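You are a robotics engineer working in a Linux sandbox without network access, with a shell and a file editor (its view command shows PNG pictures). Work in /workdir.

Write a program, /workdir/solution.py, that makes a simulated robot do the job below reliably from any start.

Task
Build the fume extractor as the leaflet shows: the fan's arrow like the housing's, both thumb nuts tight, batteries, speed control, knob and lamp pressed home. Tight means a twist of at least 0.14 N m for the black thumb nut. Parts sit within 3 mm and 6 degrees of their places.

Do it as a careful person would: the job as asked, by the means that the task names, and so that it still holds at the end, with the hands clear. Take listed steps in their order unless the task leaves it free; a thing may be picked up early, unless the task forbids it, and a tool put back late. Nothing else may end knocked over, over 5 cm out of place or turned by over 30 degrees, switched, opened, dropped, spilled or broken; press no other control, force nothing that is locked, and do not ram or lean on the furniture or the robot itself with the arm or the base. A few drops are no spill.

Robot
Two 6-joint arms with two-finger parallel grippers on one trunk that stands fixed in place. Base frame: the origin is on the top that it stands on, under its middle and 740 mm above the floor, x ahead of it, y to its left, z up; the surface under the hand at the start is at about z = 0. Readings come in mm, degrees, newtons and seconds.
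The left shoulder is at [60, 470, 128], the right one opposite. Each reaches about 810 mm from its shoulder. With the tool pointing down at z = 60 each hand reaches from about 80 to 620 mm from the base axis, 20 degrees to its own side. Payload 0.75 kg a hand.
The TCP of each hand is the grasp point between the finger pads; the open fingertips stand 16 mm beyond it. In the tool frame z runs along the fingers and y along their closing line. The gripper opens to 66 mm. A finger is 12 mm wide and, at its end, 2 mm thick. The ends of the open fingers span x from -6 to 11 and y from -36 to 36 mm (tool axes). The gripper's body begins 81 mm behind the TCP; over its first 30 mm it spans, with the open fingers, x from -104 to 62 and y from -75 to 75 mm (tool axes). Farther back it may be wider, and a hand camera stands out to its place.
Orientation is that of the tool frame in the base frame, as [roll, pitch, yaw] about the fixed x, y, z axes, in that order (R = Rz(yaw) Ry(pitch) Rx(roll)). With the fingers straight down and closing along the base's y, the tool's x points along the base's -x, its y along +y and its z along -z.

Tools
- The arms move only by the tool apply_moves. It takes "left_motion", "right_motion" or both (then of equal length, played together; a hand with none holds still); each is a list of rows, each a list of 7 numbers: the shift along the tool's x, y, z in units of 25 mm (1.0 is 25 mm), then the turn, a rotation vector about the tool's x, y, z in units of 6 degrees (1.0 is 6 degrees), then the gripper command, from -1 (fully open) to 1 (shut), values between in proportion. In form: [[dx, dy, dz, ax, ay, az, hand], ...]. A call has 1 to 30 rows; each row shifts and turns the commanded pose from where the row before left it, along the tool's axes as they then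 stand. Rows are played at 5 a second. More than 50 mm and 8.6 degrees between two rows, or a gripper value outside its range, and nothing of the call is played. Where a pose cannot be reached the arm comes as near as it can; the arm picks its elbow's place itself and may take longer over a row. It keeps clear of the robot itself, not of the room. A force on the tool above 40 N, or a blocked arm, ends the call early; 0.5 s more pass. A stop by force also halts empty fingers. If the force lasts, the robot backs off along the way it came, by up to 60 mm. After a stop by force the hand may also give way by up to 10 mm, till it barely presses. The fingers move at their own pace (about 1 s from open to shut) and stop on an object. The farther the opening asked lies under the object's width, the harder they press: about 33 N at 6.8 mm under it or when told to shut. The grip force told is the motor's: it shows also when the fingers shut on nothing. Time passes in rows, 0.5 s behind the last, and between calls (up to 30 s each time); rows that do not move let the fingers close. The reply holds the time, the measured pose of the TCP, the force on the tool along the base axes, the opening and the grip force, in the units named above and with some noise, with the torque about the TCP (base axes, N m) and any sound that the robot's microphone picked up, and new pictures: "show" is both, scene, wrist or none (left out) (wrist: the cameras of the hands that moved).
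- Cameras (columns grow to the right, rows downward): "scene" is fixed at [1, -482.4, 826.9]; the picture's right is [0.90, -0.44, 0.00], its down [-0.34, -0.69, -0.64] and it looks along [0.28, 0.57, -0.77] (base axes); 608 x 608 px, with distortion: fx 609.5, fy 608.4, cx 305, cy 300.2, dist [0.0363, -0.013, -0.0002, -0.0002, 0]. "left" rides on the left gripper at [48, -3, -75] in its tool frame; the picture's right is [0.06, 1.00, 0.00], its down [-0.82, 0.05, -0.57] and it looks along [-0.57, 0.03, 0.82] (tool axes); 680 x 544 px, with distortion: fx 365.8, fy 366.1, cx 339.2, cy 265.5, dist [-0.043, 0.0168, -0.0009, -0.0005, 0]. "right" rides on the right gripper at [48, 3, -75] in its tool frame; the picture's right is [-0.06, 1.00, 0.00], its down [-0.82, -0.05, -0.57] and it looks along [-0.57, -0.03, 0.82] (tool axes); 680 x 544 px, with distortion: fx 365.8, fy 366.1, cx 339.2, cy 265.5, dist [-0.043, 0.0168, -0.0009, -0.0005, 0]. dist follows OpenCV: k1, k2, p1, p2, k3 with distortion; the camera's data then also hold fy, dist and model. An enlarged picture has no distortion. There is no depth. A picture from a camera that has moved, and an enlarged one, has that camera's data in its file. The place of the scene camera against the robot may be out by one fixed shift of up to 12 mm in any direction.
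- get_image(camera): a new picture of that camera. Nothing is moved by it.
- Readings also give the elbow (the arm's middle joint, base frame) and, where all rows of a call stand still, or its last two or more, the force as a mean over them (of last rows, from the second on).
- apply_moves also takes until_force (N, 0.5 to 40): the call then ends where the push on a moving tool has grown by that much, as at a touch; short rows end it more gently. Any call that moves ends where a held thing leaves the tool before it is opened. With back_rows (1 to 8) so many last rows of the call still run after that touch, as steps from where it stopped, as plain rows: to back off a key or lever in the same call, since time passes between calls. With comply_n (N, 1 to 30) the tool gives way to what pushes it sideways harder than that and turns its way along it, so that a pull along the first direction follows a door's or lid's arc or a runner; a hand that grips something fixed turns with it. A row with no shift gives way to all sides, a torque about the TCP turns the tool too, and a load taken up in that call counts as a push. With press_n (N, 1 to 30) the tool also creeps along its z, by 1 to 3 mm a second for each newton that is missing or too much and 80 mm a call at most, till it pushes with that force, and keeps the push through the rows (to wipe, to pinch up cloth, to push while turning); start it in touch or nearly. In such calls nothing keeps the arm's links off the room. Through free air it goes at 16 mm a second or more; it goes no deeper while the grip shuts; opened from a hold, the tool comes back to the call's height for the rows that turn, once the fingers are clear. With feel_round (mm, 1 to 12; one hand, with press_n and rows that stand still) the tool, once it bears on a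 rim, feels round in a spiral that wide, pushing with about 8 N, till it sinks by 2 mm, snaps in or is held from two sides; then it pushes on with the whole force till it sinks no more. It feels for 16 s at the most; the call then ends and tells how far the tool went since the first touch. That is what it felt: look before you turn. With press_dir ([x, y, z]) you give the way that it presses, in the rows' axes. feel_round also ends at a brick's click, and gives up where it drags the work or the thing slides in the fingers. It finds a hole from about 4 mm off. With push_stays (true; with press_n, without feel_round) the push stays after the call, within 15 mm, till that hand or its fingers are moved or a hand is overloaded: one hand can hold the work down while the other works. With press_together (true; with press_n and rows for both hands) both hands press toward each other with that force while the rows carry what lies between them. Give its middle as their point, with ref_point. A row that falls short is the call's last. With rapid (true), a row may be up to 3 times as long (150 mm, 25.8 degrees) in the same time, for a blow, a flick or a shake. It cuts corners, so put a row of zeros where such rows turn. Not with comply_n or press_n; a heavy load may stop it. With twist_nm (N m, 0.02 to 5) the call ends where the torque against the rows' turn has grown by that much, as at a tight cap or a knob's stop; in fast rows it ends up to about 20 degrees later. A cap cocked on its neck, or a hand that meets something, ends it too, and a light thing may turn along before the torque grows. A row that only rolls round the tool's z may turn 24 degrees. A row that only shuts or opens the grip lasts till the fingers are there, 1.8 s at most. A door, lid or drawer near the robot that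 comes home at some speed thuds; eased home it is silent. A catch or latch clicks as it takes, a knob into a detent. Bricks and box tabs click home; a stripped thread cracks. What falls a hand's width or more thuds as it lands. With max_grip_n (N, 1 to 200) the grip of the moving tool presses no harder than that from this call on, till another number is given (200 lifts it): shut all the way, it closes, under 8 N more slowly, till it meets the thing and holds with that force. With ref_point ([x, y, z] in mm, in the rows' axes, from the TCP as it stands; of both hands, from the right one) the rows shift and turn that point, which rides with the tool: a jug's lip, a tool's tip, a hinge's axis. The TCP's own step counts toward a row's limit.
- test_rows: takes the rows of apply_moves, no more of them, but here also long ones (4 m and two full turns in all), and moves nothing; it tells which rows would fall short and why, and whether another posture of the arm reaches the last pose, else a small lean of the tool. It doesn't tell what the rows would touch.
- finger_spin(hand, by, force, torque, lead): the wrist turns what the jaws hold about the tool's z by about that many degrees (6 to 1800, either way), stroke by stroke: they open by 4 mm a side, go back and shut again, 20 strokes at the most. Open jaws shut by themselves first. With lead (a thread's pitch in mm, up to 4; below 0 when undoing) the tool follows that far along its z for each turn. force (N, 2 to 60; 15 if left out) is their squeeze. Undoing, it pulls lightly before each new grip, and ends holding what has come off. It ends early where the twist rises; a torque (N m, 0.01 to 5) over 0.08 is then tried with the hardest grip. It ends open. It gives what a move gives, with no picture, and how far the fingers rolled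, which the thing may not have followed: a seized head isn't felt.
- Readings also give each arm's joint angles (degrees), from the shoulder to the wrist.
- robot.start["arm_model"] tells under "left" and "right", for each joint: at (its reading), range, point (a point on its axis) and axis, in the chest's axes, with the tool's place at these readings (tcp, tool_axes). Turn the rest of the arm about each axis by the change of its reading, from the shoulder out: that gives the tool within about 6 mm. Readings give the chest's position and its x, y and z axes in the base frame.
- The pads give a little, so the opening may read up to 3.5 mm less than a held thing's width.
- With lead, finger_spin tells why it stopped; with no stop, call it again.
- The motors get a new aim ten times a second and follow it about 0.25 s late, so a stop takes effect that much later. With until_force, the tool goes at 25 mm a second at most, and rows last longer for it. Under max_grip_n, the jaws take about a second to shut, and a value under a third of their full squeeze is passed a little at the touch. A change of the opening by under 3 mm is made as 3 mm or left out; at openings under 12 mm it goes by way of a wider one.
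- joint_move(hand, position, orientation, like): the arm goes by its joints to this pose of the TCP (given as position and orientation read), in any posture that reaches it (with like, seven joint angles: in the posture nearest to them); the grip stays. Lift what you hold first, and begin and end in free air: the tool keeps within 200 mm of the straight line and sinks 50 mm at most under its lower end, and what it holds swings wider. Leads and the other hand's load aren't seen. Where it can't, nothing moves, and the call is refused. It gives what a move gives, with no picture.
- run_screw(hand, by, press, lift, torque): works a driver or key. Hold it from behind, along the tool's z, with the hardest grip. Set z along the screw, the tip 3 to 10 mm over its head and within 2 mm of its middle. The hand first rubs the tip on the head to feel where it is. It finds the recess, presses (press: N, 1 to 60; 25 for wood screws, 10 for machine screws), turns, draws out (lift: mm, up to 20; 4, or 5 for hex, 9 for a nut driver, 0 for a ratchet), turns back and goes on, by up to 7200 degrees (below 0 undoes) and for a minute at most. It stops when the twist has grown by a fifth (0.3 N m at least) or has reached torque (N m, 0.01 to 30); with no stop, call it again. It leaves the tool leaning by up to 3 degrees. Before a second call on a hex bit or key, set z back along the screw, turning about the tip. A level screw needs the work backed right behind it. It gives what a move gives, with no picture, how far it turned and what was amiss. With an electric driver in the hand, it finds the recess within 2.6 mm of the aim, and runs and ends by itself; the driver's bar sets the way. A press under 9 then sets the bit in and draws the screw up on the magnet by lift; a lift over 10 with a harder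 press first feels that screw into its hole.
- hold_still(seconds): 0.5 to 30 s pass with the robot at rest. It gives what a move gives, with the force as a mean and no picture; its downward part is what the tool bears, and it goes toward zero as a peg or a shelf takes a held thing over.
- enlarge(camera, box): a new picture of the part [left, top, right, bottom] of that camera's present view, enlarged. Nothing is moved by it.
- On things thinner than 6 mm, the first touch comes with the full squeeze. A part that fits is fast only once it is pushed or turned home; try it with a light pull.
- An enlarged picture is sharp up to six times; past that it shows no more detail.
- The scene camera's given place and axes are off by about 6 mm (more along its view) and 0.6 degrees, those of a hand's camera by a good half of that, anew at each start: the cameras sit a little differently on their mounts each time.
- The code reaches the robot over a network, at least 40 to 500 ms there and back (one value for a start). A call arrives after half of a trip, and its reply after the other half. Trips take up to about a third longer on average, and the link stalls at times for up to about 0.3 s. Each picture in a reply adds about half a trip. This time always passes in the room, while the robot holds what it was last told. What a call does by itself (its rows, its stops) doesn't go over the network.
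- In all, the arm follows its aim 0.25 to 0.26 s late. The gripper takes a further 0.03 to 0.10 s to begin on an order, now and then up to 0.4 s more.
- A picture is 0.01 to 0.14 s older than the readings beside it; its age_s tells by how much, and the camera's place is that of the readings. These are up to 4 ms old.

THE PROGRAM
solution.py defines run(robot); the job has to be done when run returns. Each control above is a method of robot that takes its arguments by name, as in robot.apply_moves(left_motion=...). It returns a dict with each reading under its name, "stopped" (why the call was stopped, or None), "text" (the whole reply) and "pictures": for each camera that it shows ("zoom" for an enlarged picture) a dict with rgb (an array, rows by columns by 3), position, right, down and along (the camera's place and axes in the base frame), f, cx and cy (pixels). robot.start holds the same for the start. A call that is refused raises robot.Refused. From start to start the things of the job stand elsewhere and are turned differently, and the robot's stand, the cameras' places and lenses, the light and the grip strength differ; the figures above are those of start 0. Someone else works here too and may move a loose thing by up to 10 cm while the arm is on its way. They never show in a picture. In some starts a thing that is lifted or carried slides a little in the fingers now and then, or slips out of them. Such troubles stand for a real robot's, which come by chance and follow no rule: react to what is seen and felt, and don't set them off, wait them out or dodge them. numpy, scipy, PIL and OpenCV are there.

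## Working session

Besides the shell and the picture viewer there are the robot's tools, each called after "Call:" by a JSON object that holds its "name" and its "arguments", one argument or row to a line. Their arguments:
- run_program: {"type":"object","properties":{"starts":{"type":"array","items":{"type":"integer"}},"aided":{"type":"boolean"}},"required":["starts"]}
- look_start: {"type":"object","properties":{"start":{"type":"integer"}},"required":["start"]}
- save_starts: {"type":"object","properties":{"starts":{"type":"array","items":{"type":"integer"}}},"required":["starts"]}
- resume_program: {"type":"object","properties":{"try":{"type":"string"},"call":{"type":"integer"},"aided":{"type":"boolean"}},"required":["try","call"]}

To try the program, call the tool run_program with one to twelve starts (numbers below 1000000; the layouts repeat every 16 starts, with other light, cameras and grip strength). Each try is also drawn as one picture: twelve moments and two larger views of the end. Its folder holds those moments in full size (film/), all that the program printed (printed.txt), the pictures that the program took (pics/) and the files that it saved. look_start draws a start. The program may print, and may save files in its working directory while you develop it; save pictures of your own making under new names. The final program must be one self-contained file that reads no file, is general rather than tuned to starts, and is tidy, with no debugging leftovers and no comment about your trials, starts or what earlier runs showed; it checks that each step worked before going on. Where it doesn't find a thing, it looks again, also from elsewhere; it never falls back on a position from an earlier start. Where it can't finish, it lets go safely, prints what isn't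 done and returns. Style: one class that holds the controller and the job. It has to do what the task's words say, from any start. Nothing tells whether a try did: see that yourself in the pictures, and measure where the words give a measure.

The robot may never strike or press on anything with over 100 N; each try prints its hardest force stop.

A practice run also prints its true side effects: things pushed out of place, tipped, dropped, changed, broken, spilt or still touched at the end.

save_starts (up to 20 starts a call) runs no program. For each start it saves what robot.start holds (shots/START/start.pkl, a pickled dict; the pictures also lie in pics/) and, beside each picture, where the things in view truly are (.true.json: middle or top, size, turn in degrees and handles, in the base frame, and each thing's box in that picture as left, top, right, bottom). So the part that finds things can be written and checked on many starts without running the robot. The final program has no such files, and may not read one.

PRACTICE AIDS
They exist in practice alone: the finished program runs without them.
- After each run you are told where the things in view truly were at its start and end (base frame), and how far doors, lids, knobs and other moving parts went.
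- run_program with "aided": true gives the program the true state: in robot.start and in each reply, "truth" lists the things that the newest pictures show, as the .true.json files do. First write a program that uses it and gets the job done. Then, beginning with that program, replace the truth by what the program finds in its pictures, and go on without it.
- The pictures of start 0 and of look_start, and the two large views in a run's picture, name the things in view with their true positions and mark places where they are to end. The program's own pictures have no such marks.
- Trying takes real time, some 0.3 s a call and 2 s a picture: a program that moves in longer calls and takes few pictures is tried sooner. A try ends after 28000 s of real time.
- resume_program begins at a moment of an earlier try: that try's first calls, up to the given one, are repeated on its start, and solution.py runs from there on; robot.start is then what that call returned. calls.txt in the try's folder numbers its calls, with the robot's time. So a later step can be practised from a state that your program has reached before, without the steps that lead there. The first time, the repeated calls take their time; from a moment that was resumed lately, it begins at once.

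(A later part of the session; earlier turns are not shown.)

```bash
cd /workdir; cat src/00*.py src/10_maths.py src/20_solids.py src/30_models.py
```

```text
"""Builds the fume extractor: finds the parts with the cameras, plans the grasps and fits part after part."""
import functools
import itertools
from types import SimpleNamespace as Record

import cv2
import numpy as np
from scipy import ndimage, optimize
from scipy.spatial import cKDTree
from scipy.spatial.transform import Rotation

# ---------------------------------------------------------------- poses (4 x 4 matrices, mm and degrees)

RAD = np.pi / 180
X, Y, Z = np.eye(3)


def unit(v):
    return v / np.maximum(np.linalg.norm(v, axis=-1, keepdims=True), 1e-12)


def turn(vector):
    return cv2.Rodrigues(np.asarray(vector, float) * RAD)[0]


def turn_vector(rotation):
    return Rotation.from_matrix(rotation[:3, :3]).as_rotvec() / RAD


def pose(place=(0, 0, 0), rotation=None):
    result = np.eye(4)
    result[:3, 3] = place
    if rotation is not None:
        result[:3, :3] = rotation
    return result


def turned(vector):
    return pose(rotation=turn(vector))


def inverse(a):
    return pose(-a[:3, :3].T @ a[:3, 3], a[:3, :3].T)


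def carry(a, points):
    return np.asarray(points, float) @ a[:3, :3].T + a[:3, 3]


def shifted(a, by):
    return pose(by) @ a


def nudged(a, step, pivot=None):
    """Pose a, turned by step[3:] about the pivot (its own origin if none) and shifted by step[:3]."""
    pivot = a[:3, 3] if pivot is None else pivot
    rotation = turn(step[3:])
    return pose(pivot - rotation @ pivot + step[:3], rotation) @ a


def difference(a, b, pivot=None):
    """The step that nudges b onto a."""
    pivot = b[:3, 3] if pivot is None else pivot
    change = a @ inverse(b)
    return np.r_[carry(change, pivot) - pivot, turn_vector(change)]


def angle_between(a, b):
    return np.arccos(np.clip(unit(a) @ unit(b), -1, 1)) / RAD


def swing(a, b):
    """The smallest rotation that takes direction a to direction b."""
    axis = np.cross(a, b)
    if np.linalg.norm(axis) < 1e-9:
        axis = np.cross(a, [0.36, 0.48, 0.8])
    return turn(unit(axis) * angle_between(a, b))


# ---------------------------------------------------------------- solids

TONES = {
    "board": (150, 185, 150), "table": (195, 190, 185), "housing": (72, 76, 84), "black": (28, 27, 26),
    "yellow": (225, 175, 20), "orange": (225, 110, 25), "red": (205, 45, 35), "blue": (45, 105, 185),
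    "white": (235, 230, 215), "green": (55, 185, 65), "steel": (185, 180, 172),
}
TONE = {name: index for index, name in enumerate(TONES)}
TONE_RGB = np.array(list(TONES.values()), float)


def rectangle(x0, x1, y0, y1, z):
    return np.array([[x0, y0, z], [x1, y0, z], [x1, y1, z], [x0, y1, z]], float)


def circle(radius, z, x=0.0, y=0.0, count=36):
    angles = np.arange(count) * 2 * np.pi / count
    return np.c_[x + radius * np.cos(angles), y + radius * np.sin(angles), np.full(count, float(z))]


def loft(rings, tone, traced=True):
    """A convex solid through a stack of rings. Rings of many corners make it round."""
    rings = np.array(rings, float)
    middle = rings.reshape(-1, 3).mean(0)
    onward = np.roll(rings, -1, axis=1)

    def outward(normals, points):
        return unit(normals) * np.where(((points - middle) * normals).sum(-1, keepdims=True) < 0, -1, 1)

    centres = (rings[:-1] + rings[1:] + onward[:-1] + onward[1:]) / 4
    sides = outward(np.cross(onward[1:] - rings[:-1], rings[1:] - onward[:-1]), centres)
    ends = rings[[0, -1]].mean(1)
    caps = outward(np.cross(rings[[0, -1]] - ends[:, None], onward[[0, -1]] - ends[:, None]).sum(1), ends)
    count = rings.shape[1]
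    smooth = count > 12
    faces = np.concatenate([np.broadcast_to(caps[0], (1, count, 3)), sides, np.broadcast_to(caps[1], (1, count, 3))])
    around = np.stack([rings, onward, faces[:-1], faces[1:]], 2).reshape(-1, 4, 3)
    along = np.stack([rings[:-1], rings[1:], np.roll(sides, 1, axis=1), sides], 2).reshape(-1, 4, 3)
    skip = 3 if smooth else 1
    normals = np.vstack([sides[:, ::skip].reshape(-1, 3), caps])
    offsets = (normals * np.vstack([centres[:, ::skip].reshape(-1, 3), ends])).sum(1)
    edges = np.concatenate([around, along]) if traced else np.zeros((0, 4, 3))
    return Record(planes=np.c_[normals, offsets], edges=edges, tone=TONE[tone], corners=rings.reshape(-1, 3),
                  smooth=(np.arange(len(edges)) >= len(around)) & smooth, mark=False)


def box(x0, x1, y0, y1, z0, z1, tone, traced=True):
    return loft([rectangle(x0, x1, y0, y1, z0), rectangle(x0, x1, y0, y1, z1)], tone, traced)


def block(levels, tone, x=0.0, y=0.0):
    """A solid through rectangles given as (half length, half width, height)."""
    return loft([rectangle(x - a, x + a, y - b, y + b, z) for a, b, z in levels], tone)


def lathe(levels, tone, x=0.0, y=0.0, traced=True):
    """A round solid through circles given as (radius, height)."""
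    return loft([circle(r, z, x, y) for r, z in levels], tone, traced)


def mark(outline, normal, tone):
    """A flat patch of another colour on a face: a print, a hole or an inlay."""
    outline = np.array(outline, float)
    piece = loft([outline, outline + 0.06 * np.asarray(normal)], tone)
    piece.edges = piece.edges[len(outline):2 * len(outline)]
    piece.smooth, piece.mark = piece.smooth[:len(outline)], True
    return piece


def moved(piece, a):
    normals = piece.planes[:, :3] @ a[:3, :3].T
    edges = piece.edges @ a[:3, :3].T
    edges[:, :2] += a[:3, 3]
    return Record(planes=np.c_[normals, piece.planes[:, 3] + normals @ a[:3, 3]], edges=edges, tone=piece.tone,
                  corners=carry(a, piece.corners), smooth=piece.smooth, mark=piece.mark)


def shape(pieces, spacing=2.0):
    """Joins pieces into one rigid shape, with points spaced along its edges."""
    edges = np.concatenate([p.edges for p in pieces])
    owner = np.concatenate([np.full(len(p.edges), i) for i, p in enumerate(pieces)])
    lengths = np.linalg.norm(edges[:, 1] - edges[:, 0], axis=1)
    smooth = np.concatenate([p.smooth for p in pieces])
    counts = np.maximum(1, np.round(lengths / np.maximum(spacing, lengths / 60))).astype(int)
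    which = np.repeat(np.arange(len(edges)), counts)
    share = np.concatenate([(np.arange(n) + 0.5) / n for n in counts] + [np.zeros(0)])
    start, end = edges[which, 0], edges[which, 1]
    corners = np.vstack([p.corners for p in pieces])
    marks = np.array([p.mark for p in pieces])
    return Record(
        pieces=pieces, edges=edges, which=which, share=share,
        points=start + (end - start) * share[:, None], tangents=unit(end - start), faces=edges[which, 2:],
        owner=owner[which], smooth=smooth[which], marks=marks, tones=np.array([p.tone for p in pieces]),
        weights=np.minimum(1, lengths / counts / spacing)[which],
        planes=np.vstack([p.planes for p in pieces]), starts=np.cumsum([0] + [len(p.planes) for p in pieces[:-1]]),
        corners=corners, low=corners.min(0), high=corners.max(0))


def ray_hits(form, origin, rays):
    """For each ray and piece, the multiple of the ray at which it enters the piece (infinite for a miss)."""
    normals = form.planes[:, :3].astype(np.float32)
    room = (form.planes[:, 3] - form.planes[:, :3] @ origin).astype(np.float32)
    rate = normals @ rays.T.astype(np.float32)
    rate[rate == 0] = 1e-9
    reach = room[:, None] / rate
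    enter = np.maximum.reduceat(np.where(rate < 0, reach, -np.inf), form.starts)
    leave = np.minimum.reduceat(np.where(rate > 0, reach, np.inf), form.starts)
    return np.where((enter < leave) & (enter > 0), enter, np.inf).T


def cast(bodies, origin, rays):
    """Follows rays through (shape, pose) bodies: the multiple of each ray at its hit, the tone and the body."""
    nearest = np.full(len(rays), np.inf)
    tones, found = np.full(len(rays), -1), np.full(len(rays), -1)
    square = (rays * rays).sum(1)
    for index, (form, where) in enumerate(bodies):
        middle = carry(where, (form.low + form.high) / 2) - origin
        radius = np.linalg.norm(form.high - form.low) / 2
        close = np.flatnonzero(middle @ middle - (rays @ middle) ** 2 / square < radius ** 2)
        if len(close):
            hits = ray_hits(form, carry(inverse(where), origin), rays[close] @ where[:3, :3])
            piece = hits.argmin(1)
            reach = hits[np.arange(len(close)), piece]
            better = reach < nearest[close]
            close = close[better]
            nearest[close], tones[close], found[close] = reach[better], form.tones[piece[better]], index
    return nearest, tones, found


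# ---------------------------------------------------------------- the things of the job
# The site frame has its origin on the table under the middle of the duct, and its y along the duct.
# A part's frame has its origin in the middle of its foot, and the site's axes once the part is fitted.

BOARD = Record(x0=-135.0, x1=144.0, y0=-380.0, y1=400.0, top=8.0)
FLOOR, WALL_TOP, LID_TOP, SHELF_TOP, STUD_TOP, STUD_X, SHELF_X = 14.0, 94.0, 114.0, 18.0, 126.0, 44.5, -78.0
SLOTS = [(55, 4), (38, 8), (19, 16), (-1, 12), (-28, 25), (-55, 4)]
HOLDERS = [(-55, 152, 25), (-55, 210, 12), (-55, 262, 16), (-55, 310, 8), (-55, 355, 4), (60, 355, 4)]
HOLDER_FLOOR = 12.0
PAD, TIP = np.array([4.0, 0.0, 11.0]), np.array([4.5, 0.0, 15.5])


def arrow(length, where):
    """A yellow arrow that points along -y, printed on the xy plane of the given pose."""
    shaft = rectangle(-0.115, 0.115, -0.07, 0.5, 0)
    head = np.array([[-0.29, -0.07, 0], [0.29, -0.07, 0], [0, -0.5, 0]])
    return [mark(carry(where, outline * length), where[:3, 2], "yellow") for outline in (shaft, head)]


def pocket(y, half_x, half_y, top):
    walls = []
    for side, (near, half) in enumerate([(half_x, half_y), (half_y, half_x)] * 2):
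        rings = [rectangle(near + lead, near + 3.3, -half - 3.3, half + 3.3, z)
                 for lead, z in ((0, SHELF_TOP), (0, top - 1.5), (3, top))]
        walls.append(moved(loft(rings, "housing"), pose((SHELF_X, y, 0), turn(Z * 90 * side))))
    return walls


def site_pieces():
    """The work board with its holders, and the housing that sits on it."""
    top = BOARD.top
    pieces = [box(BOARD.x0, BOARD.x1, BOARD.y0, BOARD.y1, 0, top, "board"),
              mark(rectangle(-128.6, -115.5, -348.7, -276.3, top), Z, "yellow"),
              box(-114, -105.3, -35, 35, top, 15, "black"), box(51.5, 60.1, -35, 35, top, 15, "black"),
              lathe([(9, top), (9, 20)], "black", -23, -280),
              box(-40.6, 40.6, -62, 62, top, FLOOR, "housing"), box(-105, -51, -88, 88, top, SHELF_TOP, "housing"),
              lathe([(8, SHELF_TOP), (8, 30)], "steel", SHELF_X, -70), mark(circle(2.9, 30, SHELF_X, -70), Z, "black"),
              *pocket(72, 19.3, 10.3, 39.7), *pocket(30, 19.3, 10.3, 39.7), *pocket(-22, 13.3, 15.3, 27.7),
              *arrow(47.5, pose((-51, -0.5, 69.5), turn(-90 * Y)))]
    pieces += [box(x - 44.4, x + 44.4, y - t / 2 - 4.3, y + t / 2 + 4.3, top, 25.4, "black") for x, y, t in HOLDERS]
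    pieces += [box(25.5, 74.5, y - 15.5, y + 15.5, top, 19.4, "black") for y in (-155, -220)]
    ends = [62] + [y + side * (t / 2 + 0.3) for y, t in SLOTS for side in (1, -1)] + [-62]
    for side in (-1, 1):
        pieces += [box(-10, 40, side * 62.1, side * 71, top, 15, "black"),
                   box(side * 40.6, side * 51, -62, 62, top, WALL_TOP, "housing"),
                   lathe([(2.5, WALL_TOP), (2.5, STUD_TOP - 1), (1.5, STUD_TOP)], "steel", side * STUD_X)]
        pieces += [loft([rectangle(side * 35.5, side * 40.6, low + lead, high - lead, z)
                         for lead, z in ((0, FLOOR), (0, WALL_TOP - 2), (1.5, WALL_TOP))], "housing")
                   for high, low in zip(ends[::2], ends[1::2])]
        x = SHELF_X + 8 * side
        pieces += [mark(rectangle(x - 2.1, x + 2.1, y - 3.2, y + 3.2, SHELF_TOP), Z, "yellow") for y in (72, 30)]
    return pieces


SITE = shape(site_pieces())
TABLE = shape([box(-900, 900, -900, 900, -20, 0, "table", False)])
FIXED = [(SITE, np.eye(4)), (TABLE, np.eye(4))]


def finger_section(z, opening):
    """A finger's extent along the tool's x and y at a height z of the tool frame."""
    levels = [-60, -50, -36, 15.5]
    return (np.interp(z, levels, [-29, -29, -22, -1]), np.interp(z, levels, [29, 29, 19, 10]),
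            opening / 2 + np.interp(z, [-60, 15.5], [6, -0.5]), opening / 2 + np.interp(z, levels, [28, 26, 23, 1.5]))


def finger_shape(opening):
    """What the fingers hide from the hand's camera."""
    def ring(z, side):
        x0, x1, y0, y1 = finger_section(z, opening)
        return rectangle(x0 - 1, x1 + 1, side * (y0 - 1.2), side * (y1 + 1), z + 0.7)
    return shape([loft([ring(a, side), ring(b, side)], "black", False)
                  for side in (-1, 1) for a, b in ((-75, -50), (-50, -36), (-36, 15.5))])


@functools.lru_cache(64)
def gripper_points(opening):
    """Points on the gripper in the tool frame, each with the class of the margin that it needs."""
    def grid(x0, x1, y0, y1, z, spacing):
        xs, ys = (np.linspace(a, b, 2 + int(abs(b - a) / spacing)) for a, b in ((x0, x1), (y0, y1)))
        return [(x, y, z) for x in xs for y in ys if x in (x0, x1) or y in (y0, y1) or spacing > 10]
    tips, fingers, body = [], [], []
    for group, heights, spacing in ((tips, (15.5, 11, 6, 0), 4), (fingers, (-8, -16, -25, -36, -48, -60), 9)):
        for z, side in itertools.product(heights, (-1, 1)):
            x0, x1, y0, y1 = finger_section(z, opening)
            group += grid(x0, x1, side * y0, side * y1, z, spacing)
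    for x0, x1, half, heights in ((-20, 20, 76, (-80, -103)), (-20, 20, 30, (-60,)),
                                  (30, 62, 10, (-72, -95)), (-107, -30, 23, (-92, -135)),
                                  (-37, 25, 37, (-135, -170, -205, -235))):
        for z in heights:
            body += grid(x0, x1, -half, half, z, 22)
    return np.array(tips + fingers + body), np.repeat([0, 1, 2], [len(tips), len(fingers), len(body)])


def spins(step, axis=Z):
    return [turned(axis * angle) for angle in range(0, 360, step)]


def pinch(point, axis, width, cost=0.0, pad=PAD):
    """All grasps of a point with the fingers closing along an axis: the tool's pose in the part's frame, width and cost."""
    tools = [pose(point, swing(Y, side * axis) @ turn(Y * angle)) @ pose(-pad)
             for side in (1, -1) for angle in np.arange(0, 360, 7.5)]
    return [(tool, width, cost) for tool in tools]


def make_kind(name, pieces, tone, grasps, twins, entry, stands, lies=(), leans=(), lookalikes=None):
    """A sort of part. Twins are turns that leave it as it was, and lookalikes those that do so but for its
    marks. It may be set down as in stands, and be found so or as in lies and leans. Entry is the height over
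    its seat at which it first meets its guides."""
    form = shape(pieces, 1.5)
    middle = (form.low + form.high) / 2
    tools, widths, costs = (np.array(column) for column in zip(*grasps))
    free = np.zeros(len(tools), bool)
    for width in set(widths):
        points = np.einsum("gij,pj->gpi", tools[widths == width, :3, :3], gripper_points(width + 2)[0])
        points = (points + tools[widths == width, None, :3, 3]).astype(np.float32)
        free[widths == width] = np.all([((points @ p.planes[:, :3].T - p.planes[:, 3]).max(-1) > 0).all(-1)
                                        for p in pieces if not p.mark], 0)
    free &= np.einsum("gci,gi->gc", form.corners - tools[:, None, :3, 3], tools[:, :3, 2]).min(1) > -28
    rests, lookalikes = [turned(rest) for rest in (*stands, *lies, *leans)], np.array(lookalikes or twins)
    layouts = np.array([spin @ rest for rest in rests for spin in spins(15)])
    likeness = np.einsum("aij,tjk,bik->abt", layouts[:, :3, :3], lookalikes[:, :3, :3], layouts[:, :3, :3]).max(-1)
    return Record(name=name, form=form, middle=middle, tone=tone, tools=tools[free], widths=widths[free],
                  costs=costs[free],
                  twins=np.array(twins), lookalikes=lookalikes, round=len(twins) > 4, entry=entry,
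                  rests=rests, stands=len(stands), flat_rests=len(stands) + len(lies),
                  lies=layouts[~np.tril(likeness > 2.99, -1).any(1)], radius=np.linalg.norm(form.high - middle),
                  size=np.clip(np.median(form.high - form.low), 18, 50))


def plate(name, thickness, tone, medium=None):
    half, tab = thickness / 2, min(thickness, 8)
    pieces = [box(-40, 40, -half, half, 0, 80, tone), box(-11, 11, -tab / 2, tab / 2, 80, 94, tone)]
    if medium:
        face = rectangle(-34, 34, 6, 74, 0)[:, [0, 2, 1]]
        pieces += [mark(face + side * half * Y, side * Y, medium) for side in (-1, 1)]
    grasps = pinch((0, 0, 87.5), Y, tab, 15) + pinch((0, 0, 87), X, 22) + [
        grasp for side in (-1, 1) for corner in (1.0, 8.0)
        for grasp in pinch((0, side * (tab / 2 - 0.8), 86), X, 22, 25 - thickness, np.array([corner, 0, 14]))]
    return make_kind(name, pieces, tone, grasps, spins(180), WALL_TOP - FLOOR, stands=[90 * X], lies=[0 * X])


def fan_kind():
    pieces = [box(-40, 40, -12.5, 12.5, 0, 80, "black"), *arrow(20, pose((0, 0, 80)))]
    for side, radius, tone in ((1, 37.3, "black"), (-1, 37.3, "black"), (1, 15, "black"), (-1, 12, "yellow")):
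        centre = [0, side * (12.5 + 0.05 * (radius < 20)), 40]
        pieces.append(mark(circle(radius, 0)[:, [0, 2, 1]] + centre, side * Y, tone))
    quarters = [pose(40 * Z) @ spin @ pose(-40 * Z) for spin in spins(90, Y)]
    grasps = [grasp for quarter in quarters for place in ((0, 0, 70), (25, 0, 65))
              for grasp in pinch(carry(quarter, place), Y, 25, place[0] / 3)]
    return make_kind("fan", pieces, "black", grasps, spins(360), WALL_TOP - FLOOR,
                     stands=[0 * Y, 90 * Y, -90 * Y], lies=[180 * Y, 90 * X, -90 * X],
                     lookalikes=[quarter @ flip for quarter in quarters for flip in spins(180)])


FAN = fan_kind()
FLEECE = plate("fleece filter", 8, "white")
PLEATED = plate("pleated filter", 16, "blue", "black")
CARBON = plate("carbon filter", 12, "red", "black")
GRILLE = plate("grille", 4, "steel")
LID = make_kind(
    "lid", [box(-51, 51, -62, 62, 0, 20, "orange"), block([(6.8, 38.8, 34), (6.8, 38.8, 42), (5, 37, 44)], "black"),
            *[box(-6.6, 6.6, side * 27.6, side * 36.5, 20, 34, "black") for side in (-1, 1)],
            *[mark(circle(2.9, 20, side * STUD_X), Z, "black") for side in (-1, 1)]],
    "orange", pinch((0, 0, 38.5), X, 14), spins(180), STUD_TOP - WALL_TOP, stands=[0 * X])
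NUT = make_kind(
    "thumb nut", [lathe([(10.7, 0), (10.7, 12)], "black"), mark(circle(2.7, 12), Z, "black"),
                  mark(circle(2.7, 0), -Z, "black")],
    "black", pinch((0, 0, 6), Y, 21.5, pad=np.array([2.0, 0, 12])) + pinch((0, 0, 6), Z, 12),
    [spin @ flip for flip in (np.eye(4), pose(12 * Z, turn(180 * Y))) for spin in spins(15)], STUD_TOP - LID_TOP,
    stands=[0 * X], lies=[90 * Y], leans=[25 * Y, 48 * Y])
BATTERY = make_kind(
    "battery", [block([(18, 9, 0), (19, 10, 1), (19, 10, 62.3)], "yellow"), box(-19, 19, -10, 10, 62.3, 70, "black")],
    "yellow", pinch((0, 0, 59), Y, 20) + [
        grasp for z, cost in ((48, 0), (22, 0), (35, 3), (61, 5), (9, 5)) for y in (0, 7, -7)
        for grasp in pinch((0, y, z), X, 38, cost + abs(y))],
    spins(180), 39.7 - SHELF_TOP, stands=[0 * X, 90 * X], lies=[90 * Y, 180 * X])
CONTROL = make_kind(
    "speed control", [block([(12, 14, 0), (13, 15, 1), (13, 15, 26)], "white"), lathe([(4.8, 26), (4.8, 29.7)], "steel"),
                      lathe([(3, 29.7), (3, 40.3), (2.3, 41)], "steel")],
    "white", [grasp for axis, across, width in ((Y, X, 30), (X, Y, 26)) for aside in (0, 7, -7)
              for grasp in pinch(19 * Z + aside * across, axis, width, abs(aside))],
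    spins(180), 27.7 - SHELF_TOP, stands=[0 * X, 90 * Y], lies=[90 * X])
LAMP = make_kind(
    "lamp", [lathe([(1.9, 0), (2.5, 0.6), (2.5, 12)], "steel"), lathe([(6.2, 12), (7.1, 13), (7.1, 38)], "black"),
             lathe([(8.3, 38), (9, 38.7), (9, 51.5), (6.4, 54)], "green")],
    "green", pinch((0, 0, 27), Y, 14.2) + pinch((0, 0, 45), Y, 18), spins(15), 30 - SHELF_TOP,
    stands=[86 * Y], lies=[180 * Y])
KNOB = make_kind(
    "knob", [lathe([(9.7, 0), (9.7, 15), (9, 16)], "red"), mark(circle(8.9, 16), Z, "white")],
    "red", pinch((0, 0, 9), Y, 19.5), spins(15), 11.0, stands=[0 * X, 90 * Y], lies=[180 * Y])

STEPS = [(FAN, (0, -28, FLOOR)), (FLEECE, (0, 38, FLOOR)), (PLEATED, (0, 19, FLOOR)), (CARBON, (0, -1, FLOOR)),
         (GRILLE, (0, 55, FLOOR)), (GRILLE, (0, -55, FLOOR)), (LID, (0, 0, WALL_TOP)),
         (NUT, (STUD_X, 0, LID_TOP)), (NUT, (-STUD_X, 0, LID_TOP)),
         (BATTERY, (SHELF_X, 30, SHELF_TOP)), (BATTERY, (SHELF_X, 72, SHELF_TOP)),
         (CONTROL, (SHELF_X, -22, SHELF_TOP)), (LAMP, (SHELF_X, -70, SHELF_TOP)), (KNOB, (SHELF_X, -22, 48))]

cat: 'src/00*.py': No such file or directory
```

```bash
cd /workdir; cat src/40_vision.py src/45_finding.py
```

```text
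# ---------------------------------------------------------------- pictures and edge fitting

def make_view(picture):
    """A picture with its lens; at is the camera's pose as the robot gives it."""
    axes = np.c_[picture["right"], picture["down"], picture["along"]]
    u, _, v = np.linalg.svd(axes)
    rgb = np.asarray(picture["rgb"])
    return Record(rgb=rgb, smooth=cv2.GaussianBlur(rgb.astype(np.float32), (0, 0), 0.7),
                  at=pose(picture["position"], u @ v), size=np.array(rgb.shape[1::-1]),
                  focal=np.array([picture["f"], picture.get("fy", picture["f"])], float),
                  centre=np.array([picture["cx"], picture["cy"]], float),
                  lens=np.array(picture.get("dist", np.zeros(5)), float), blockers=[],
                  slopes=None, masks=None, ground=None)


def distort(view, flat):
    k1, k2, p1, p2, k3 = view.lens
    x, y = flat[..., 0], flat[..., 1]
    r2 = np.minimum(x * x + y * y, 2.0)
    scale = 1 + r2 * (k1 + r2 * (k2 + r2 * k3))
    return np.stack([x * scale + 2 * p1 * x * y + p2 * (r2 + 2 * x * x),
                     y * scale + p1 * (r2 + 2 * y * y) + 2 * p2 * x * y], -1)


def project(view, points):
    local = (np.asarray(points, float) - view.at[:3, 3]) @ view.at[:3, :3]
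    return distort(view, local[..., :2] / np.maximum(local[..., 2:], 1e-3)) * view.focal + view.centre


def rays_through(view, pixels):
    wanted = (np.asarray(pixels, float) - view.centre) / view.focal
    flat = wanted.copy()
    for _ in range(5):
        flat += wanted - distort(view, flat)
    return np.concatenate([flat, np.ones(flat.shape[:-1] + (1,))], -1) @ view.at[:3, :3].T


def in_picture(view, pixels, margin=0.0):
    return ((pixels >= margin) & (pixels <= view.size - 1 - margin)).all(-1)


def colours_at(view, pixels):
    grid = pixels.astype(np.float32).reshape(len(pixels), -1, 2)
    found = cv2.remap(view.smooth, grid, None, cv2.INTER_LINEAR, borderMode=cv2.BORDER_REPLICATE)
    return found.reshape(pixels.shape[:-1] + (3,))


def trace(view, form, where, others=(), limit=900):
    """The edge points of a shape that a view should show, with the change of colour across each."""
    eye = view.at[:3, 3]
    local_eye = carry(inverse(where), eye)
    facing = np.einsum("nkj,nj->nk", form.faces, unit(local_eye - form.points))
    front = facing > 0
    rim = front[:, 0] != front[:, 1]
    printed = form.marks[form.owner]
    crease = front.all(1) & ~form.smooth & ((form.faces[:, 0] * form.faces[:, 1]).sum(1) < 0.9)
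    chosen = np.flatnonzero(np.where(printed, facing[:, 1] > 0.15, rim | crease))
    pixels = project(view, carry(where, form.points[chosen]))
    chosen = chosen[in_picture(view, pixels, 4)]
    chosen = chosen[::1 + len(chosen) // (2 * limit)]
    points, tangents = carry(where, form.points[chosen]), form.tangents[chosen] @ where[:3, :3].T
    pixels = project(view, points)
    along = project(view, points + 0.1 * tangents) - pixels
    depth = (points - eye) @ view.at[:3, 2]
    length = np.linalg.norm(along, axis=1) * 10 * depth / view.focal[0]
    normals = unit(along)[:, ::-1] * [1, -1]
    bodies = [(form, where), *others]
    sides = np.stack([pixels - 0.8 * normals, pixels + 0.8 * normals])
    reach, tones, found = (a.reshape(2, -1) for a in cast(bodies, eye, rays_through(view, sides).reshape(-1, 3)))
    gap = reach - depth
    slack = 1.0 + 4 * depth / view.focal[0]
    own = (found == 0) & (np.abs(gap) < 3 * slack)
    seen = (gap.min(0) > -3 * slack) & own.any(0) & (length > 0.25) & ((gap > -0.3 * slack) | own).all(0)
    differ = tones[0] != tones[1]
    seen &= differ | (np.abs(gap).max(0) > 4 * slack) | (crease[chosen] & own.all(0))
    if view.blockers:
        wide = np.stack([pixels - 3 * normals, pixels + 3 * normals])
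        blocked = cast(view.blockers, eye, rays_through(view, wide).reshape(-1, 3))[0].reshape(2, -1)
        seen &= (blocked > depth).all(0)
    known = differ & (tones >= 0).all(0)
    change = np.where(known[:, None], TONE_RGB[tones[1]] - TONE_RGB[tones[0]], 0)
    strength = np.linalg.norm(change, axis=1)
    weights = form.weights[chosen] * np.minimum(length, 1) * np.where(differ, 1.0, 0.6)
    return Record(index=chosen[seen], local=form.points[chosen][seen], normals=normals[seen], pixels=pixels[seen],
                  change=(unit(change) * (strength > 70)[:, None])[seen], weights=weights[seen],
                  plain=(~differ)[seen], tones=tones.T[seen], own=own.T[seen])


def edge_profiles(view, edges, reach):
    """How strongly the picture shows the expected edge at half-pixel steps across each edge point."""
    steps = np.arange(-reach - 0.5, reach + 0.75, 0.5)
    line = edges.pixels[:, None] + steps[None, :, None] * edges.normals[:, None]
    aside = edges.normals[:, None, ::-1] * [1, -1]
    colours = (colours_at(view, line) + colours_at(view, line + aside) + colours_at(view, line - aside)) / 3
    slope = (colours[:, 2:] - colours[:, :-2]) * (90 / (colours[:, 1:-1].mean(-1, keepdims=True) + 40)) ** 0.25
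    signed = np.einsum("nsc,nc->ns", slope, edges.change)
    size = np.linalg.norm(slope, axis=-1)
    return steps[1:-1], np.where(edges.change.any(1)[:, None], np.where(signed > 0.3 * size, size, 0), size)


def edge_peaks(steps, profiles):
    """The local maxima of the profiles: their places to a fraction of a pixel, and their heights."""
    left, middle, right = profiles[:, :-2], profiles[:, 1:-1], profiles[:, 2:]
    peak = (middle >= left) & (middle > right) & (middle > 2.5)
    places = steps[1:-1] + 0.25 * (left - right) / np.minimum(left - 2 * middle + right, -1e-6) * peak
    return places, np.where(peak, middle, 0)


def edge_jacobian(view, points, normals, pivot):
    """How far a nudge about the pivot moves each point across its edge, in pixels."""
    local = (points - view.at[:3, 3]) @ view.at[:3, :3]
    across = normals * view.focal / local[:, 2:]
    push = np.c_[across, -(across * local[:, :2]).sum(1) / local[:, 2]] @ view.at[:3, :3].T
    return np.c_[push, np.cross(points - pivot, push) * RAD]


def fit(views, form, where, spread, others=(), prior=None, pivot=None, reaches=(6, 3), limit=900):
    """Refines a shape's pose till its edges lie on those of the views. Spread holds it to the prior pose."""
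    prior = where if prior is None else prior
    pivot = carry(where, (form.low + form.high) / 2) if pivot is None else pivot
    spread = np.asarray(spread, float)
    hold = np.diag(spread ** -2) if spread.ndim == 1 else spread
    result = Record(pose=where, score=0.0, count=0.0, information=np.zeros((6, 6)), pivot=pivot, matches=[])
    for reach in reaches:
        traces = []
        for view in views:
            edges = trace(view, form, where, others, limit)
            if len(edges.index):
                traces.append((view, edges, *edge_peaks(*edge_profiles(view, edges, reach + 1))))
        if not traces:
            return result
        for width in np.geomspace(0.6 * reach, max(0.2 * reach, 0.6), 5):
            information, pull, hits, count, matches = np.zeros((6, 6)), np.zeros(6), 0.0, 0.0, []
            for view, edges, places, heights in traces:
                points = carry(where, edges.local)
                now = ((project(view, points) - edges.pixels) * edges.normals).sum(1)
                off = places - now[:, None]
                value = heights / (heights + 12) * np.exp(-0.5 * (off / (1.5 * width)) ** 2)
                rows, best = np.arange(len(now)), value.argmax(1)
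                miss, height = off[rows, best], heights[rows, best]
                sure = height / (height + np.where(edges.plain, 3, 8))
                weight = edges.weights * sure / (1 + (miss / width) ** 2) ** 2
                jacobian = edge_jacobian(view, points, edges.normals, pivot)
                information += jacobian.T @ (jacobian * weight[:, None])
                pull += jacobian.T @ (weight * miss)
                hits += edges.weights @ (np.minimum(1, 1.5 * sure) * np.exp(-0.5 * miss ** 2))
                count += edges.weights.sum()
                matches.append(Record(view=view, edges=edges, miss=miss, weight=weight, now=now))
            step = np.linalg.solve(information + hold, pull - hold @ difference(where, prior, pivot))
            where = nudged(where, step, pivot)
        result = Record(pose=where, score=hits / count, count=count, information=information, pivot=pivot,
                        matches=matches)
    return result


def slope_maps(view):
    """For eight directions, how clearly an edge across that direction passes near each pixel."""
    if view.slopes is None:
        dx, dy = (cv2.Sobel(view.smooth, cv2.CV_32F, *order, scale=0.125) for order in ((1, 0), (0, 1)))
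        xx, xy, yy = (cv2.GaussianBlur((a * b).sum(-1), (0, 0), 0.8) for a, b in ((dx, dx), (dx, dy), (dy, dy)))
        size = np.sqrt(xx + yy)
        clear = np.clip(size / (size + 6) - 0.2, 0, None) / (xx + yy + 1e-3)
        view.slopes = np.stack([
            cv2.GaussianBlur(cv2.dilate(clear * np.maximum((xx - yy) * np.cos(a) + 2 * xy * np.sin(a), 0)
                                        .astype(np.float32), np.ones((3, 3))), (0, 0), 1.0)
            for a in np.arange(8) * np.pi / 4])
    return view.slopes


def directions(normals):
    return np.round(np.arctan2(normals[:, 1], normals[:, 0]) * 8 / np.pi).astype(int) % 8


def slid(maps, layers, pixels, weights, reach):
    """For every shift within reach, the weighted sum that some pixels collect from maps padded by that reach."""
    total = np.zeros((2 * reach + 1, 2 * reach + 1), np.float32)
    pixels = np.round(pixels).astype(int).clip(0, np.array(maps.shape[:0:-1]) - 2 * reach - 1)
    for layer, (u, v), weight in zip(layers.tolist(), pixels.tolist(), weights.tolist()):
        total += weight * maps[layer, v:v + 2 * reach + 1, u:u + 2 * reach + 1]
    return total


def sweep(view, form, where, others, reach, rolls=(0,), scales=(1,), keep=3):
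    """Slides a shape's outline over the picture; returns the poses at which it matches best."""
    edges = trace(view, form, where, others, 300)
    if len(edges.index) < 8:
        return []
    maps = np.pad(slope_maps(view), ((0, 0), (reach, reach), (reach, reach)), constant_values=0.15)
    middle = edges.pixels.mean(0)
    found = []
    for roll, scale in itertools.product(rolls, scales):
        spin = turn([0, 0, roll])[:2, :2]
        total = slid(maps, directions(edges.normals @ spin.T), (edges.pixels - middle) @ spin.T * scale + middle,
                     edges.weights, reach)
        for v, u in np.argwhere(total == ndimage.maximum_filter(total, 9)):
            found.append((total[v, u], roll, scale, np.array([u, v]) - reach))
    found.sort(key=lambda item: -item[0])
    eye, poses, taken = view.at[:3, 3], [], []
    ray = unit(rays_through(view, middle))
    distance = np.linalg.norm(carry(where, edges.local).mean(0) - eye)
    for _, roll, scale, shift in found:
        if all(np.abs(shift - other).max() > 4 for other in taken):
            taken.append(shift)
            rotation = swing(ray, unit(rays_through(view, middle + shift))) @ turn(ray * roll)
            poses.append(pose(eye - rotation @ eye, rotation) @ shifted(where, ray * distance * (1 / scale - 1)))
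            if len(poses) == keep:
                break
    return poses


# ---------------------------------------------------------------- finding things in pictures

def tone_masks(view):
    """For each tone, the pixels that could show it."""
    if view.masks is None:
        hue, colour, value = cv2.split(cv2.cvtColor(view.smooth / 255, cv2.COLOR_RGB2HSV))
        value = value / max(np.percentile(value, 80), 0.45)

        def hues(low, high, least, darkest=0.2):
            return ((hue - low) % 360 < (high - low) % 360) & (colour > least) & (value > darkest)
        board = hues(75, 175, 0.12, 0.36) & (colour < 0.5)
        pale = (colour < 0.36) & (value > 0.42) & ~board
        grey = (colour < 0.5) | (value < 0.22)
        masks = dict(board=board, table=pale, white=pale, steel=pale | (value > 0.25) & ~board,
                     housing=grey & (value < 0.75), black=grey & (value < 0.5) & ~board, yellow=hues(36, 62, 0.55),
                     orange=hues(13, 36, 0.6), red=hues(340, 22, 0.55, 0.15), blue=hues(195, 235, 0.42),
                     green=hues(95, 150, 0.5))
        view.masks = np.stack([masks[name] for name in TONES])
    return view.masks


def hull(pixels):
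    return cv2.convexHull(np.clip(pixels, -2e3, 3e3).astype(np.float32))[:, 0]


def grown(mask, by):
    return cv2.dilate(mask.astype(np.uint8), np.ones((2 * by + 1,) * 2, np.uint8)) > 0


def explained(view, bodies):
    """The pixels that show the fingers, the bare ground or a known body."""
    masks = tone_masks(view)
    if view.ground is None:
        grid = np.stack(np.meshgrid(*(np.arange(0, n, 4) + 1.5 for n in view.size)), -1)
        eye, rays = view.at[:3, 3], rays_through(view, grid)
        x, y, _ = np.moveaxis(eye + rays * (BOARD.top / 2 - eye[2]) / np.minimum(rays[..., 2:], -1e-3), -1, 0)
        hidden = np.isfinite(cast(view.blockers, eye, rays.reshape(-1, 3))[0]).reshape(x.shape)
        hidden, board, table = (cv2.resize(grown(mask, 1).astype(np.uint8), tuple(view.size)) > 0
                                for mask in (hidden, inside_board(x, y) > -3, inside_board(x, y) < 3))
        pale = masks[TONE["table"]] & table & ~hidden
        cream = np.log(view.smooth + 10) @ np.array([2.0, 0.5, -1.5], np.float32)
        usual = cv2.blur(cream * pale, (91, 91)) / (cv2.blur(pale.astype(np.float32), (91, 91)) + 1e-4)
        view.ground = hidden | board & masks[TONE["board"]] | pale & (cv2.blur(cream, (3, 3)) < usual + 0.14)
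    cover = np.zeros(masks.shape, np.uint8)
    for form, where in bodies:
        for piece in form.pieces:
            corners = carry(where, piece.corners)
            if piece.tone > TONE["table"] and ((corners - view.at[:3, 3]) @ view.at[:3, 2]).min() > 5:
                outline = np.round(hull(project(view, corners))).astype(np.int32)
                cv2.fillConvexPoly(cover[piece.tone], outline, 1)
                cv2.polylines(cover[piece.tone], [outline], True, 1, 5)
    return view.ground | (cover & masks).any(0)


def inside_board(x, y):
    return np.minimum(np.minimum(x - BOARD.x0, BOARD.x1 - x), np.minimum(y - BOARD.y0, BOARD.y1 - y))


def ground_level(place):
    return BOARD.top * (inside_board(place[..., 0], place[..., 1]) > 0)


def set_down(kind, lie, place, level=None):
    """The pose of a part that is turned as given, has its middle over a place and touches the ground."""
    rotation = lie[:3, :3]
    level = ground_level(np.asarray(place)) if level is None else level
    x, y, _ = np.r_[place[:2], 0] - rotation @ kind.middle
    return pose((x, y, level - (kind.form.corners @ rotation[2]).min()), rotation)


def unhidden(view, places, bodies, margin):
    """Which of the places a view has in its picture with nothing in front of them."""
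    rays = places - view.at[:3, 3]
    seen = (rays @ view.at[:3, 2] > 25) & in_picture(view, project(view, places), margin)
    seen[seen] = cast([*view.blockers, *bodies], view.at[:3, 3], rays[seen])[0] > 0.98
    return seen


def filled(sums, pixels, half):
    """The share of set pixels in squares around some pixels, from a mask's integral picture."""
    (u0, v0), (u1, v1) = (np.round(pixels + side * half[:, None]).clip(0, np.array(sums.shape[::-1]) - 1).astype(int).T
                          for side in (-1, 1))
    return (sums[v1, u1] - sums[v0, u1] - sums[v1, u0] + sums[v0, u0]) / np.maximum((u1 - u0) * (v1 - v0), 1)


def likely_places(views, kind, others):
    """Places at which the views agree that something new of a kind's tone lies, each with its share of the votes."""
    grid = np.stack(np.meshgrid(np.arange(-330.0, 196, 5), np.arange(-470.0, 471, 5)), -1)
    places = np.dstack([grid, ground_level(grid) + kind.size / 2]).reshape(-1, 3)
    votes, voters = np.zeros(len(places)), np.full(len(places), 0.25)
    for view in views:
        novel = tone_masks(view)[TONE[kind.tone]] & view.novel
        sums = cv2.integral(cv2.morphologyEx(novel.astype(np.uint8), cv2.MORPH_OPEN, np.ones((2, 2), np.uint8)))
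        seen = unhidden(view, places, others, 3)
        rays = places[seen] - view.at[:3, 3]
        pixels, scale = project(view, places[seen]), view.focal[0] / (rays @ view.at[:3, 2])
        inner, outer = (filled(sums, pixels, half * scale) for half in (0.55 * kind.size, 1.3 * kind.radius + 6))
        excess = np.maximum(inner - 1.5 * outer, 0)
        weights = np.minimum(1, (300 / np.linalg.norm(rays, axis=1)) ** 3)
        votes[seen] += weights * excess / (excess + 0.08)
        voters[seen] += weights
    share = cv2.GaussianBlur((votes / voters).reshape(grid.shape[:2]), (0, 0), kind.size / 20)
    peaks = np.flatnonzero((share == ndimage.maximum_filter(share, 1 + 2 * int(kind.size / 7))) & (share > 0.12))
    return sorted(zip(places[peaks], share.ravel()[peaks]), key=lambda item: -item[1])


def guesses(view, kind, place, keep):
    """The resting poses near a place in which a part would best explain a view."""
    eye = view.at[:3, 3]
    reach = int((8 + 0.6 * kind.radius) * view.focal[0] / np.linalg.norm(place - eye))
    gains = np.where(tone_masks(view), view.novel, -1.0).astype(np.float32)
    border = ((0, 0), (reach, reach), (reach, reach))
    gains, slopes = np.pad(gains, border), np.pad(slope_maps(view) - 0.2, border)
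    ranked = []
    for lie in kind.lies:
        where = set_down(kind, lie, place)
        pixels = project(view, carry(where, kind.form.corners))
        grid = np.stack(np.meshgrid(*np.linspace(pixels.min(0), pixels.max(0), 14).T), -1).reshape(-1, 2)
        tones = cast([(kind.form, where)], eye, rays_through(view, grid))[1]
        hit = (tones >= 0) & in_picture(view, grid)
        edges = trace(view, kind.form, where, (), 60)
        cell = np.ptp(pixels, axis=0).prod() / 13 ** 2
        total = (slid(gains, tones[hit], grid[hit], np.full(hit.sum(), np.sqrt(cell / max(hit.sum(), 1))), reach)
                 + slid(slopes, directions(edges.normals), edges.pixels,
                        edges.weights * np.sqrt(cell * hit.sum()) * 2 / max(edges.weights.sum(), 1e-6), reach))
        middle = carry(where, kind.middle)
        ray = rays_through(view, project(view, middle) + np.unravel_index(total.argmax(), total.shape)[::-1] - reach)
        ranked.append((total.max(), shifted(where, eye + ray * (middle[2] - eye[2]) / ray[2] - middle)))
    chosen = []
    for _, where in sorted(ranked, key=lambda item: -item[0]):
        if len(chosen) < keep and not any(alike(kind, where, other, 25) for other in chosen):
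            chosen.append(where)
    return chosen


def nearest_twin(kind, where, other, twins=None):
    """Of the poses that put a part's body where it is, the one that is turned most like another."""
    options = where @ (kind.twins if twins is None else twins)
    return options[(options[:, :3, :3] * other[:3, :3]).sum((1, 2)).argmax()]


def alike(kind, a, b, degrees):
    return np.linalg.norm(difference(nearest_twin(kind, a, b, kind.lookalikes), b)[3:]) < degrees


def agreement(view, form, where, others):
    """How well a view's colours agree with a shape at a pose, and the share of the shape that is in sight."""
    corners = carry(where, form.corners)
    if ((corners - view.at[:3, 3]) @ view.at[:3, 2]).min() < 5:
        return 0.0, 0.0
    pixels = project(view, corners)
    grid = np.stack(np.meshgrid(*np.linspace(pixels.min(0), pixels.max(0), 56).T), -1).reshape(-1, 2)
    rays = rays_through(view, grid)
    reach, tones, _ = cast([(form, where)], view.at[:3, 3], rays)
    hit = np.isfinite(reach)
    seen = hit & in_picture(view, grid)
    seen[seen] = cast([*others, *view.blockers], view.at[:3, 3], rays[seen])[0] > reach[seen] - 2
    if not seen.any():
        return 0.0, 0.0
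    u, v = np.round(grid[seen]).astype(int).T
    counts = np.bincount(tones[seen], minlength=len(TONES))
    hits = np.bincount(tones[seen], tone_masks(view)[tones[seen], v, u], len(TONES))
    return (hits / np.sqrt(np.maximum(counts, 1))).sum() / np.sqrt(counts).sum(), seen.sum() / hit.sum()


def judged(views, kind, where, others, spread, reaches=(6, 3)):
    """A part's pose fitted to views, with a figure from 0 to 1 for how well they bear it out."""
    result = fit(views, kind.form, where, spread, others, reaches=reaches, limit=250)
    colours, shares = np.array([agreement(view, kind.form, result.pose, others) for view in views]).T
    result.share = shares.max()
    result.quality = result.score * (colours @ shares / max(shares.sum(), 1e-6)) ** 2 * min(1.0, 2.5 * result.share)
    return result


def levelled(kind, where):
    """The pose of a part that lies about so, if it lies flat on the board or the table."""
    up = where[2, :3]
    ups = np.array([rest[2, :3] @ twin[:3, :3] for rest in kind.rests[:kind.flat_rests] for twin in kind.twins])
    best = ups[(ups @ up).argmax()]
    if kind.round:
        best = np.r_[unit(up[:2] + 1e-9) * np.linalg.norm(best[:2]), best[2]]
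    return set_down(kind, pose(rotation=swing(where[:3, :3] @ best, Z) @ where[:3, :3]), carry(where, kind.middle))


def locate(views, kind, where, others, reaches=(6, 3)):
    """Fits a loose part: flat on the ground, unless the views clearly say otherwise."""
    free = judged(views, kind, where, others, [5, 5, 2.5, 8, 8, 10], reaches)
    flat = judged(views, kind, levelled(kind, free.pose), others, [3, 3, 0.05, 0.05, 0.05, 5], reaches[-2:])
    corners = carry(flat.pose, kind.form.corners)
    on_rim = abs(inside_board(corners[:, 0], corners[:, 1]).clip(-6, 6).mean()) < 5.9
    return flat if flat.quality > free.quality - (0.03 if on_rim else 0.2) else free


def views_of(views, kind, place, others, count):
    """The views that show a part at a place best: from nearby, and with little in front of it."""
    around = place + np.vstack([circle(0.7 * kind.radius, 0.3 * kind.size, count=8), [0, 0, 0.3 * kind.size]])
    worth = np.array([unhidden(view, around, others, 3).mean() ** 3 / np.linalg.norm(place - view.at[:3, 3])
                      for view in views])
    return [views[i] for i in np.argsort(-worth)[:count] if worth[i] > 0.15 * worth.max()]


def search(views, kind, others, count=1):
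    """The best places at which the views show parts of a kind that are not among the known bodies."""
    found = []

    def weigh(where):
        near = views_of(views, kind, carry(where, kind.middle), others, 3)
        return locate(near, kind, where, others, (5 + kind.radius / 8, 5, 3)) if near else Record(quality=0.0)

    for view in views:
        view.novel = ~explained(view, others)
    for place, share in likely_places(views, kind, others)[:count + 4]:
        if sum(result.quality > 0.45 for result in found) >= count:
            break
        tries = [weigh(where) for view in views_of(views, kind, place, others, 2)
                 for where in guesses(view, kind, place, 2)]
        for result in sorted((result for result in tries if result.quality > 0.1), key=lambda r: -r.quality)[:1]:
            strayed = np.linalg.norm((carry(result.pose, kind.middle) - place)[:2]) > kind.radius + 5
            result.quality *= min(1.0, share / 0.4) * (0.6 if strayed else 1.0)
            found.append(result)
        found.sort(key=lambda result: -result.quality)
        middles = [carry(result.pose, kind.middle) for result in found]
        found = [result for i, result in enumerate(found)
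                 if all(np.linalg.norm(middles[i] - middle) > 0.7 * kind.size for middle in middles[:i])]
    return found


def arrow_turn(views, kind, where, others):
    """Of the poses that put a part's body where it is, the one whose yellow marks the views show, and by how
    many square mm of yellow it beats the next."""
    options = where @ kind.lookalikes
    scores = np.zeros(len(options))
    for view in views:
        pixels = project(view, carry(where, kind.form.corners))
        low, high = pixels.min(0).clip(0, view.size - 1), pixels.max(0).clip(0, view.size - 1)
        grid = np.stack(np.meshgrid(*np.linspace(low, high, 110).T), -1).reshape(-1, 2)
        rays = rays_through(view, grid)
        reach = cast([(kind.form, where)], view.at[:3, 3], rays)[0]
        seen = reach < cast([*others, *view.blockers], view.at[:3, 3], rays)[0]
        u, v = np.round(grid[seen]).astype(int).T
        areas = np.prod((high - low) / 110 / view.focal) * reach[seen] ** 2
        worth = np.where(tone_masks(view)[TONE["yellow"], v, u], 1.0, -0.7) * areas
        scores += [worth @ (cast([(kind.form, o)], view.at[:3, 3], rays[seen])[1] == TONE["yellow"]) for o in options]
    return options[scores.argmax()], scores.max() - np.sort(scores)[-2]


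def rough_site(view):
    """The site's pose in the base frame, from where the scene picture shows the green board."""
    cell = 5.0
    xs, ys = np.arange(-300, 1000, cell), np.arange(-800, 800, cell)
    pixels = project(view, np.stack([*np.meshgrid(xs, ys), np.full((len(ys), len(xs)), BOARD.top)], -1))
    u, v = np.moveaxis(np.round(pixels).clip(0, view.size - 1).astype(int), -1, 0)
    masks = tone_masks(view)
    seen = (1.0 * masks[TONE["board"], v, u] - masks[TONE["table"], v, u]) * in_picture(view, pixels)
    span = np.arange(-460, 461, cell)
    grid = np.stack(np.meshgrid(span, span), -1)
    best = (-np.inf, None)
    for yaw in np.arange(-45, 46, 1.5):
        x, y = np.moveaxis(grid @ turn(yaw * Z)[:2, :2], -1, 0)
        pattern = np.where(inside_board(x, y) > 0, 1.0, -1.0 * (inside_board(x, y) > -40))
        match = cv2.matchTemplate(seen.astype(np.float32), pattern.astype(np.float32), cv2.TM_CCORR)
        _, value, _, (column, row) = cv2.minMaxLoc(match)
        if value > best[0]:
            best = (value, pose((xs[column] + 460, ys[row] + 460, 0), turn(yaw * Z)))
    return best[1]
```

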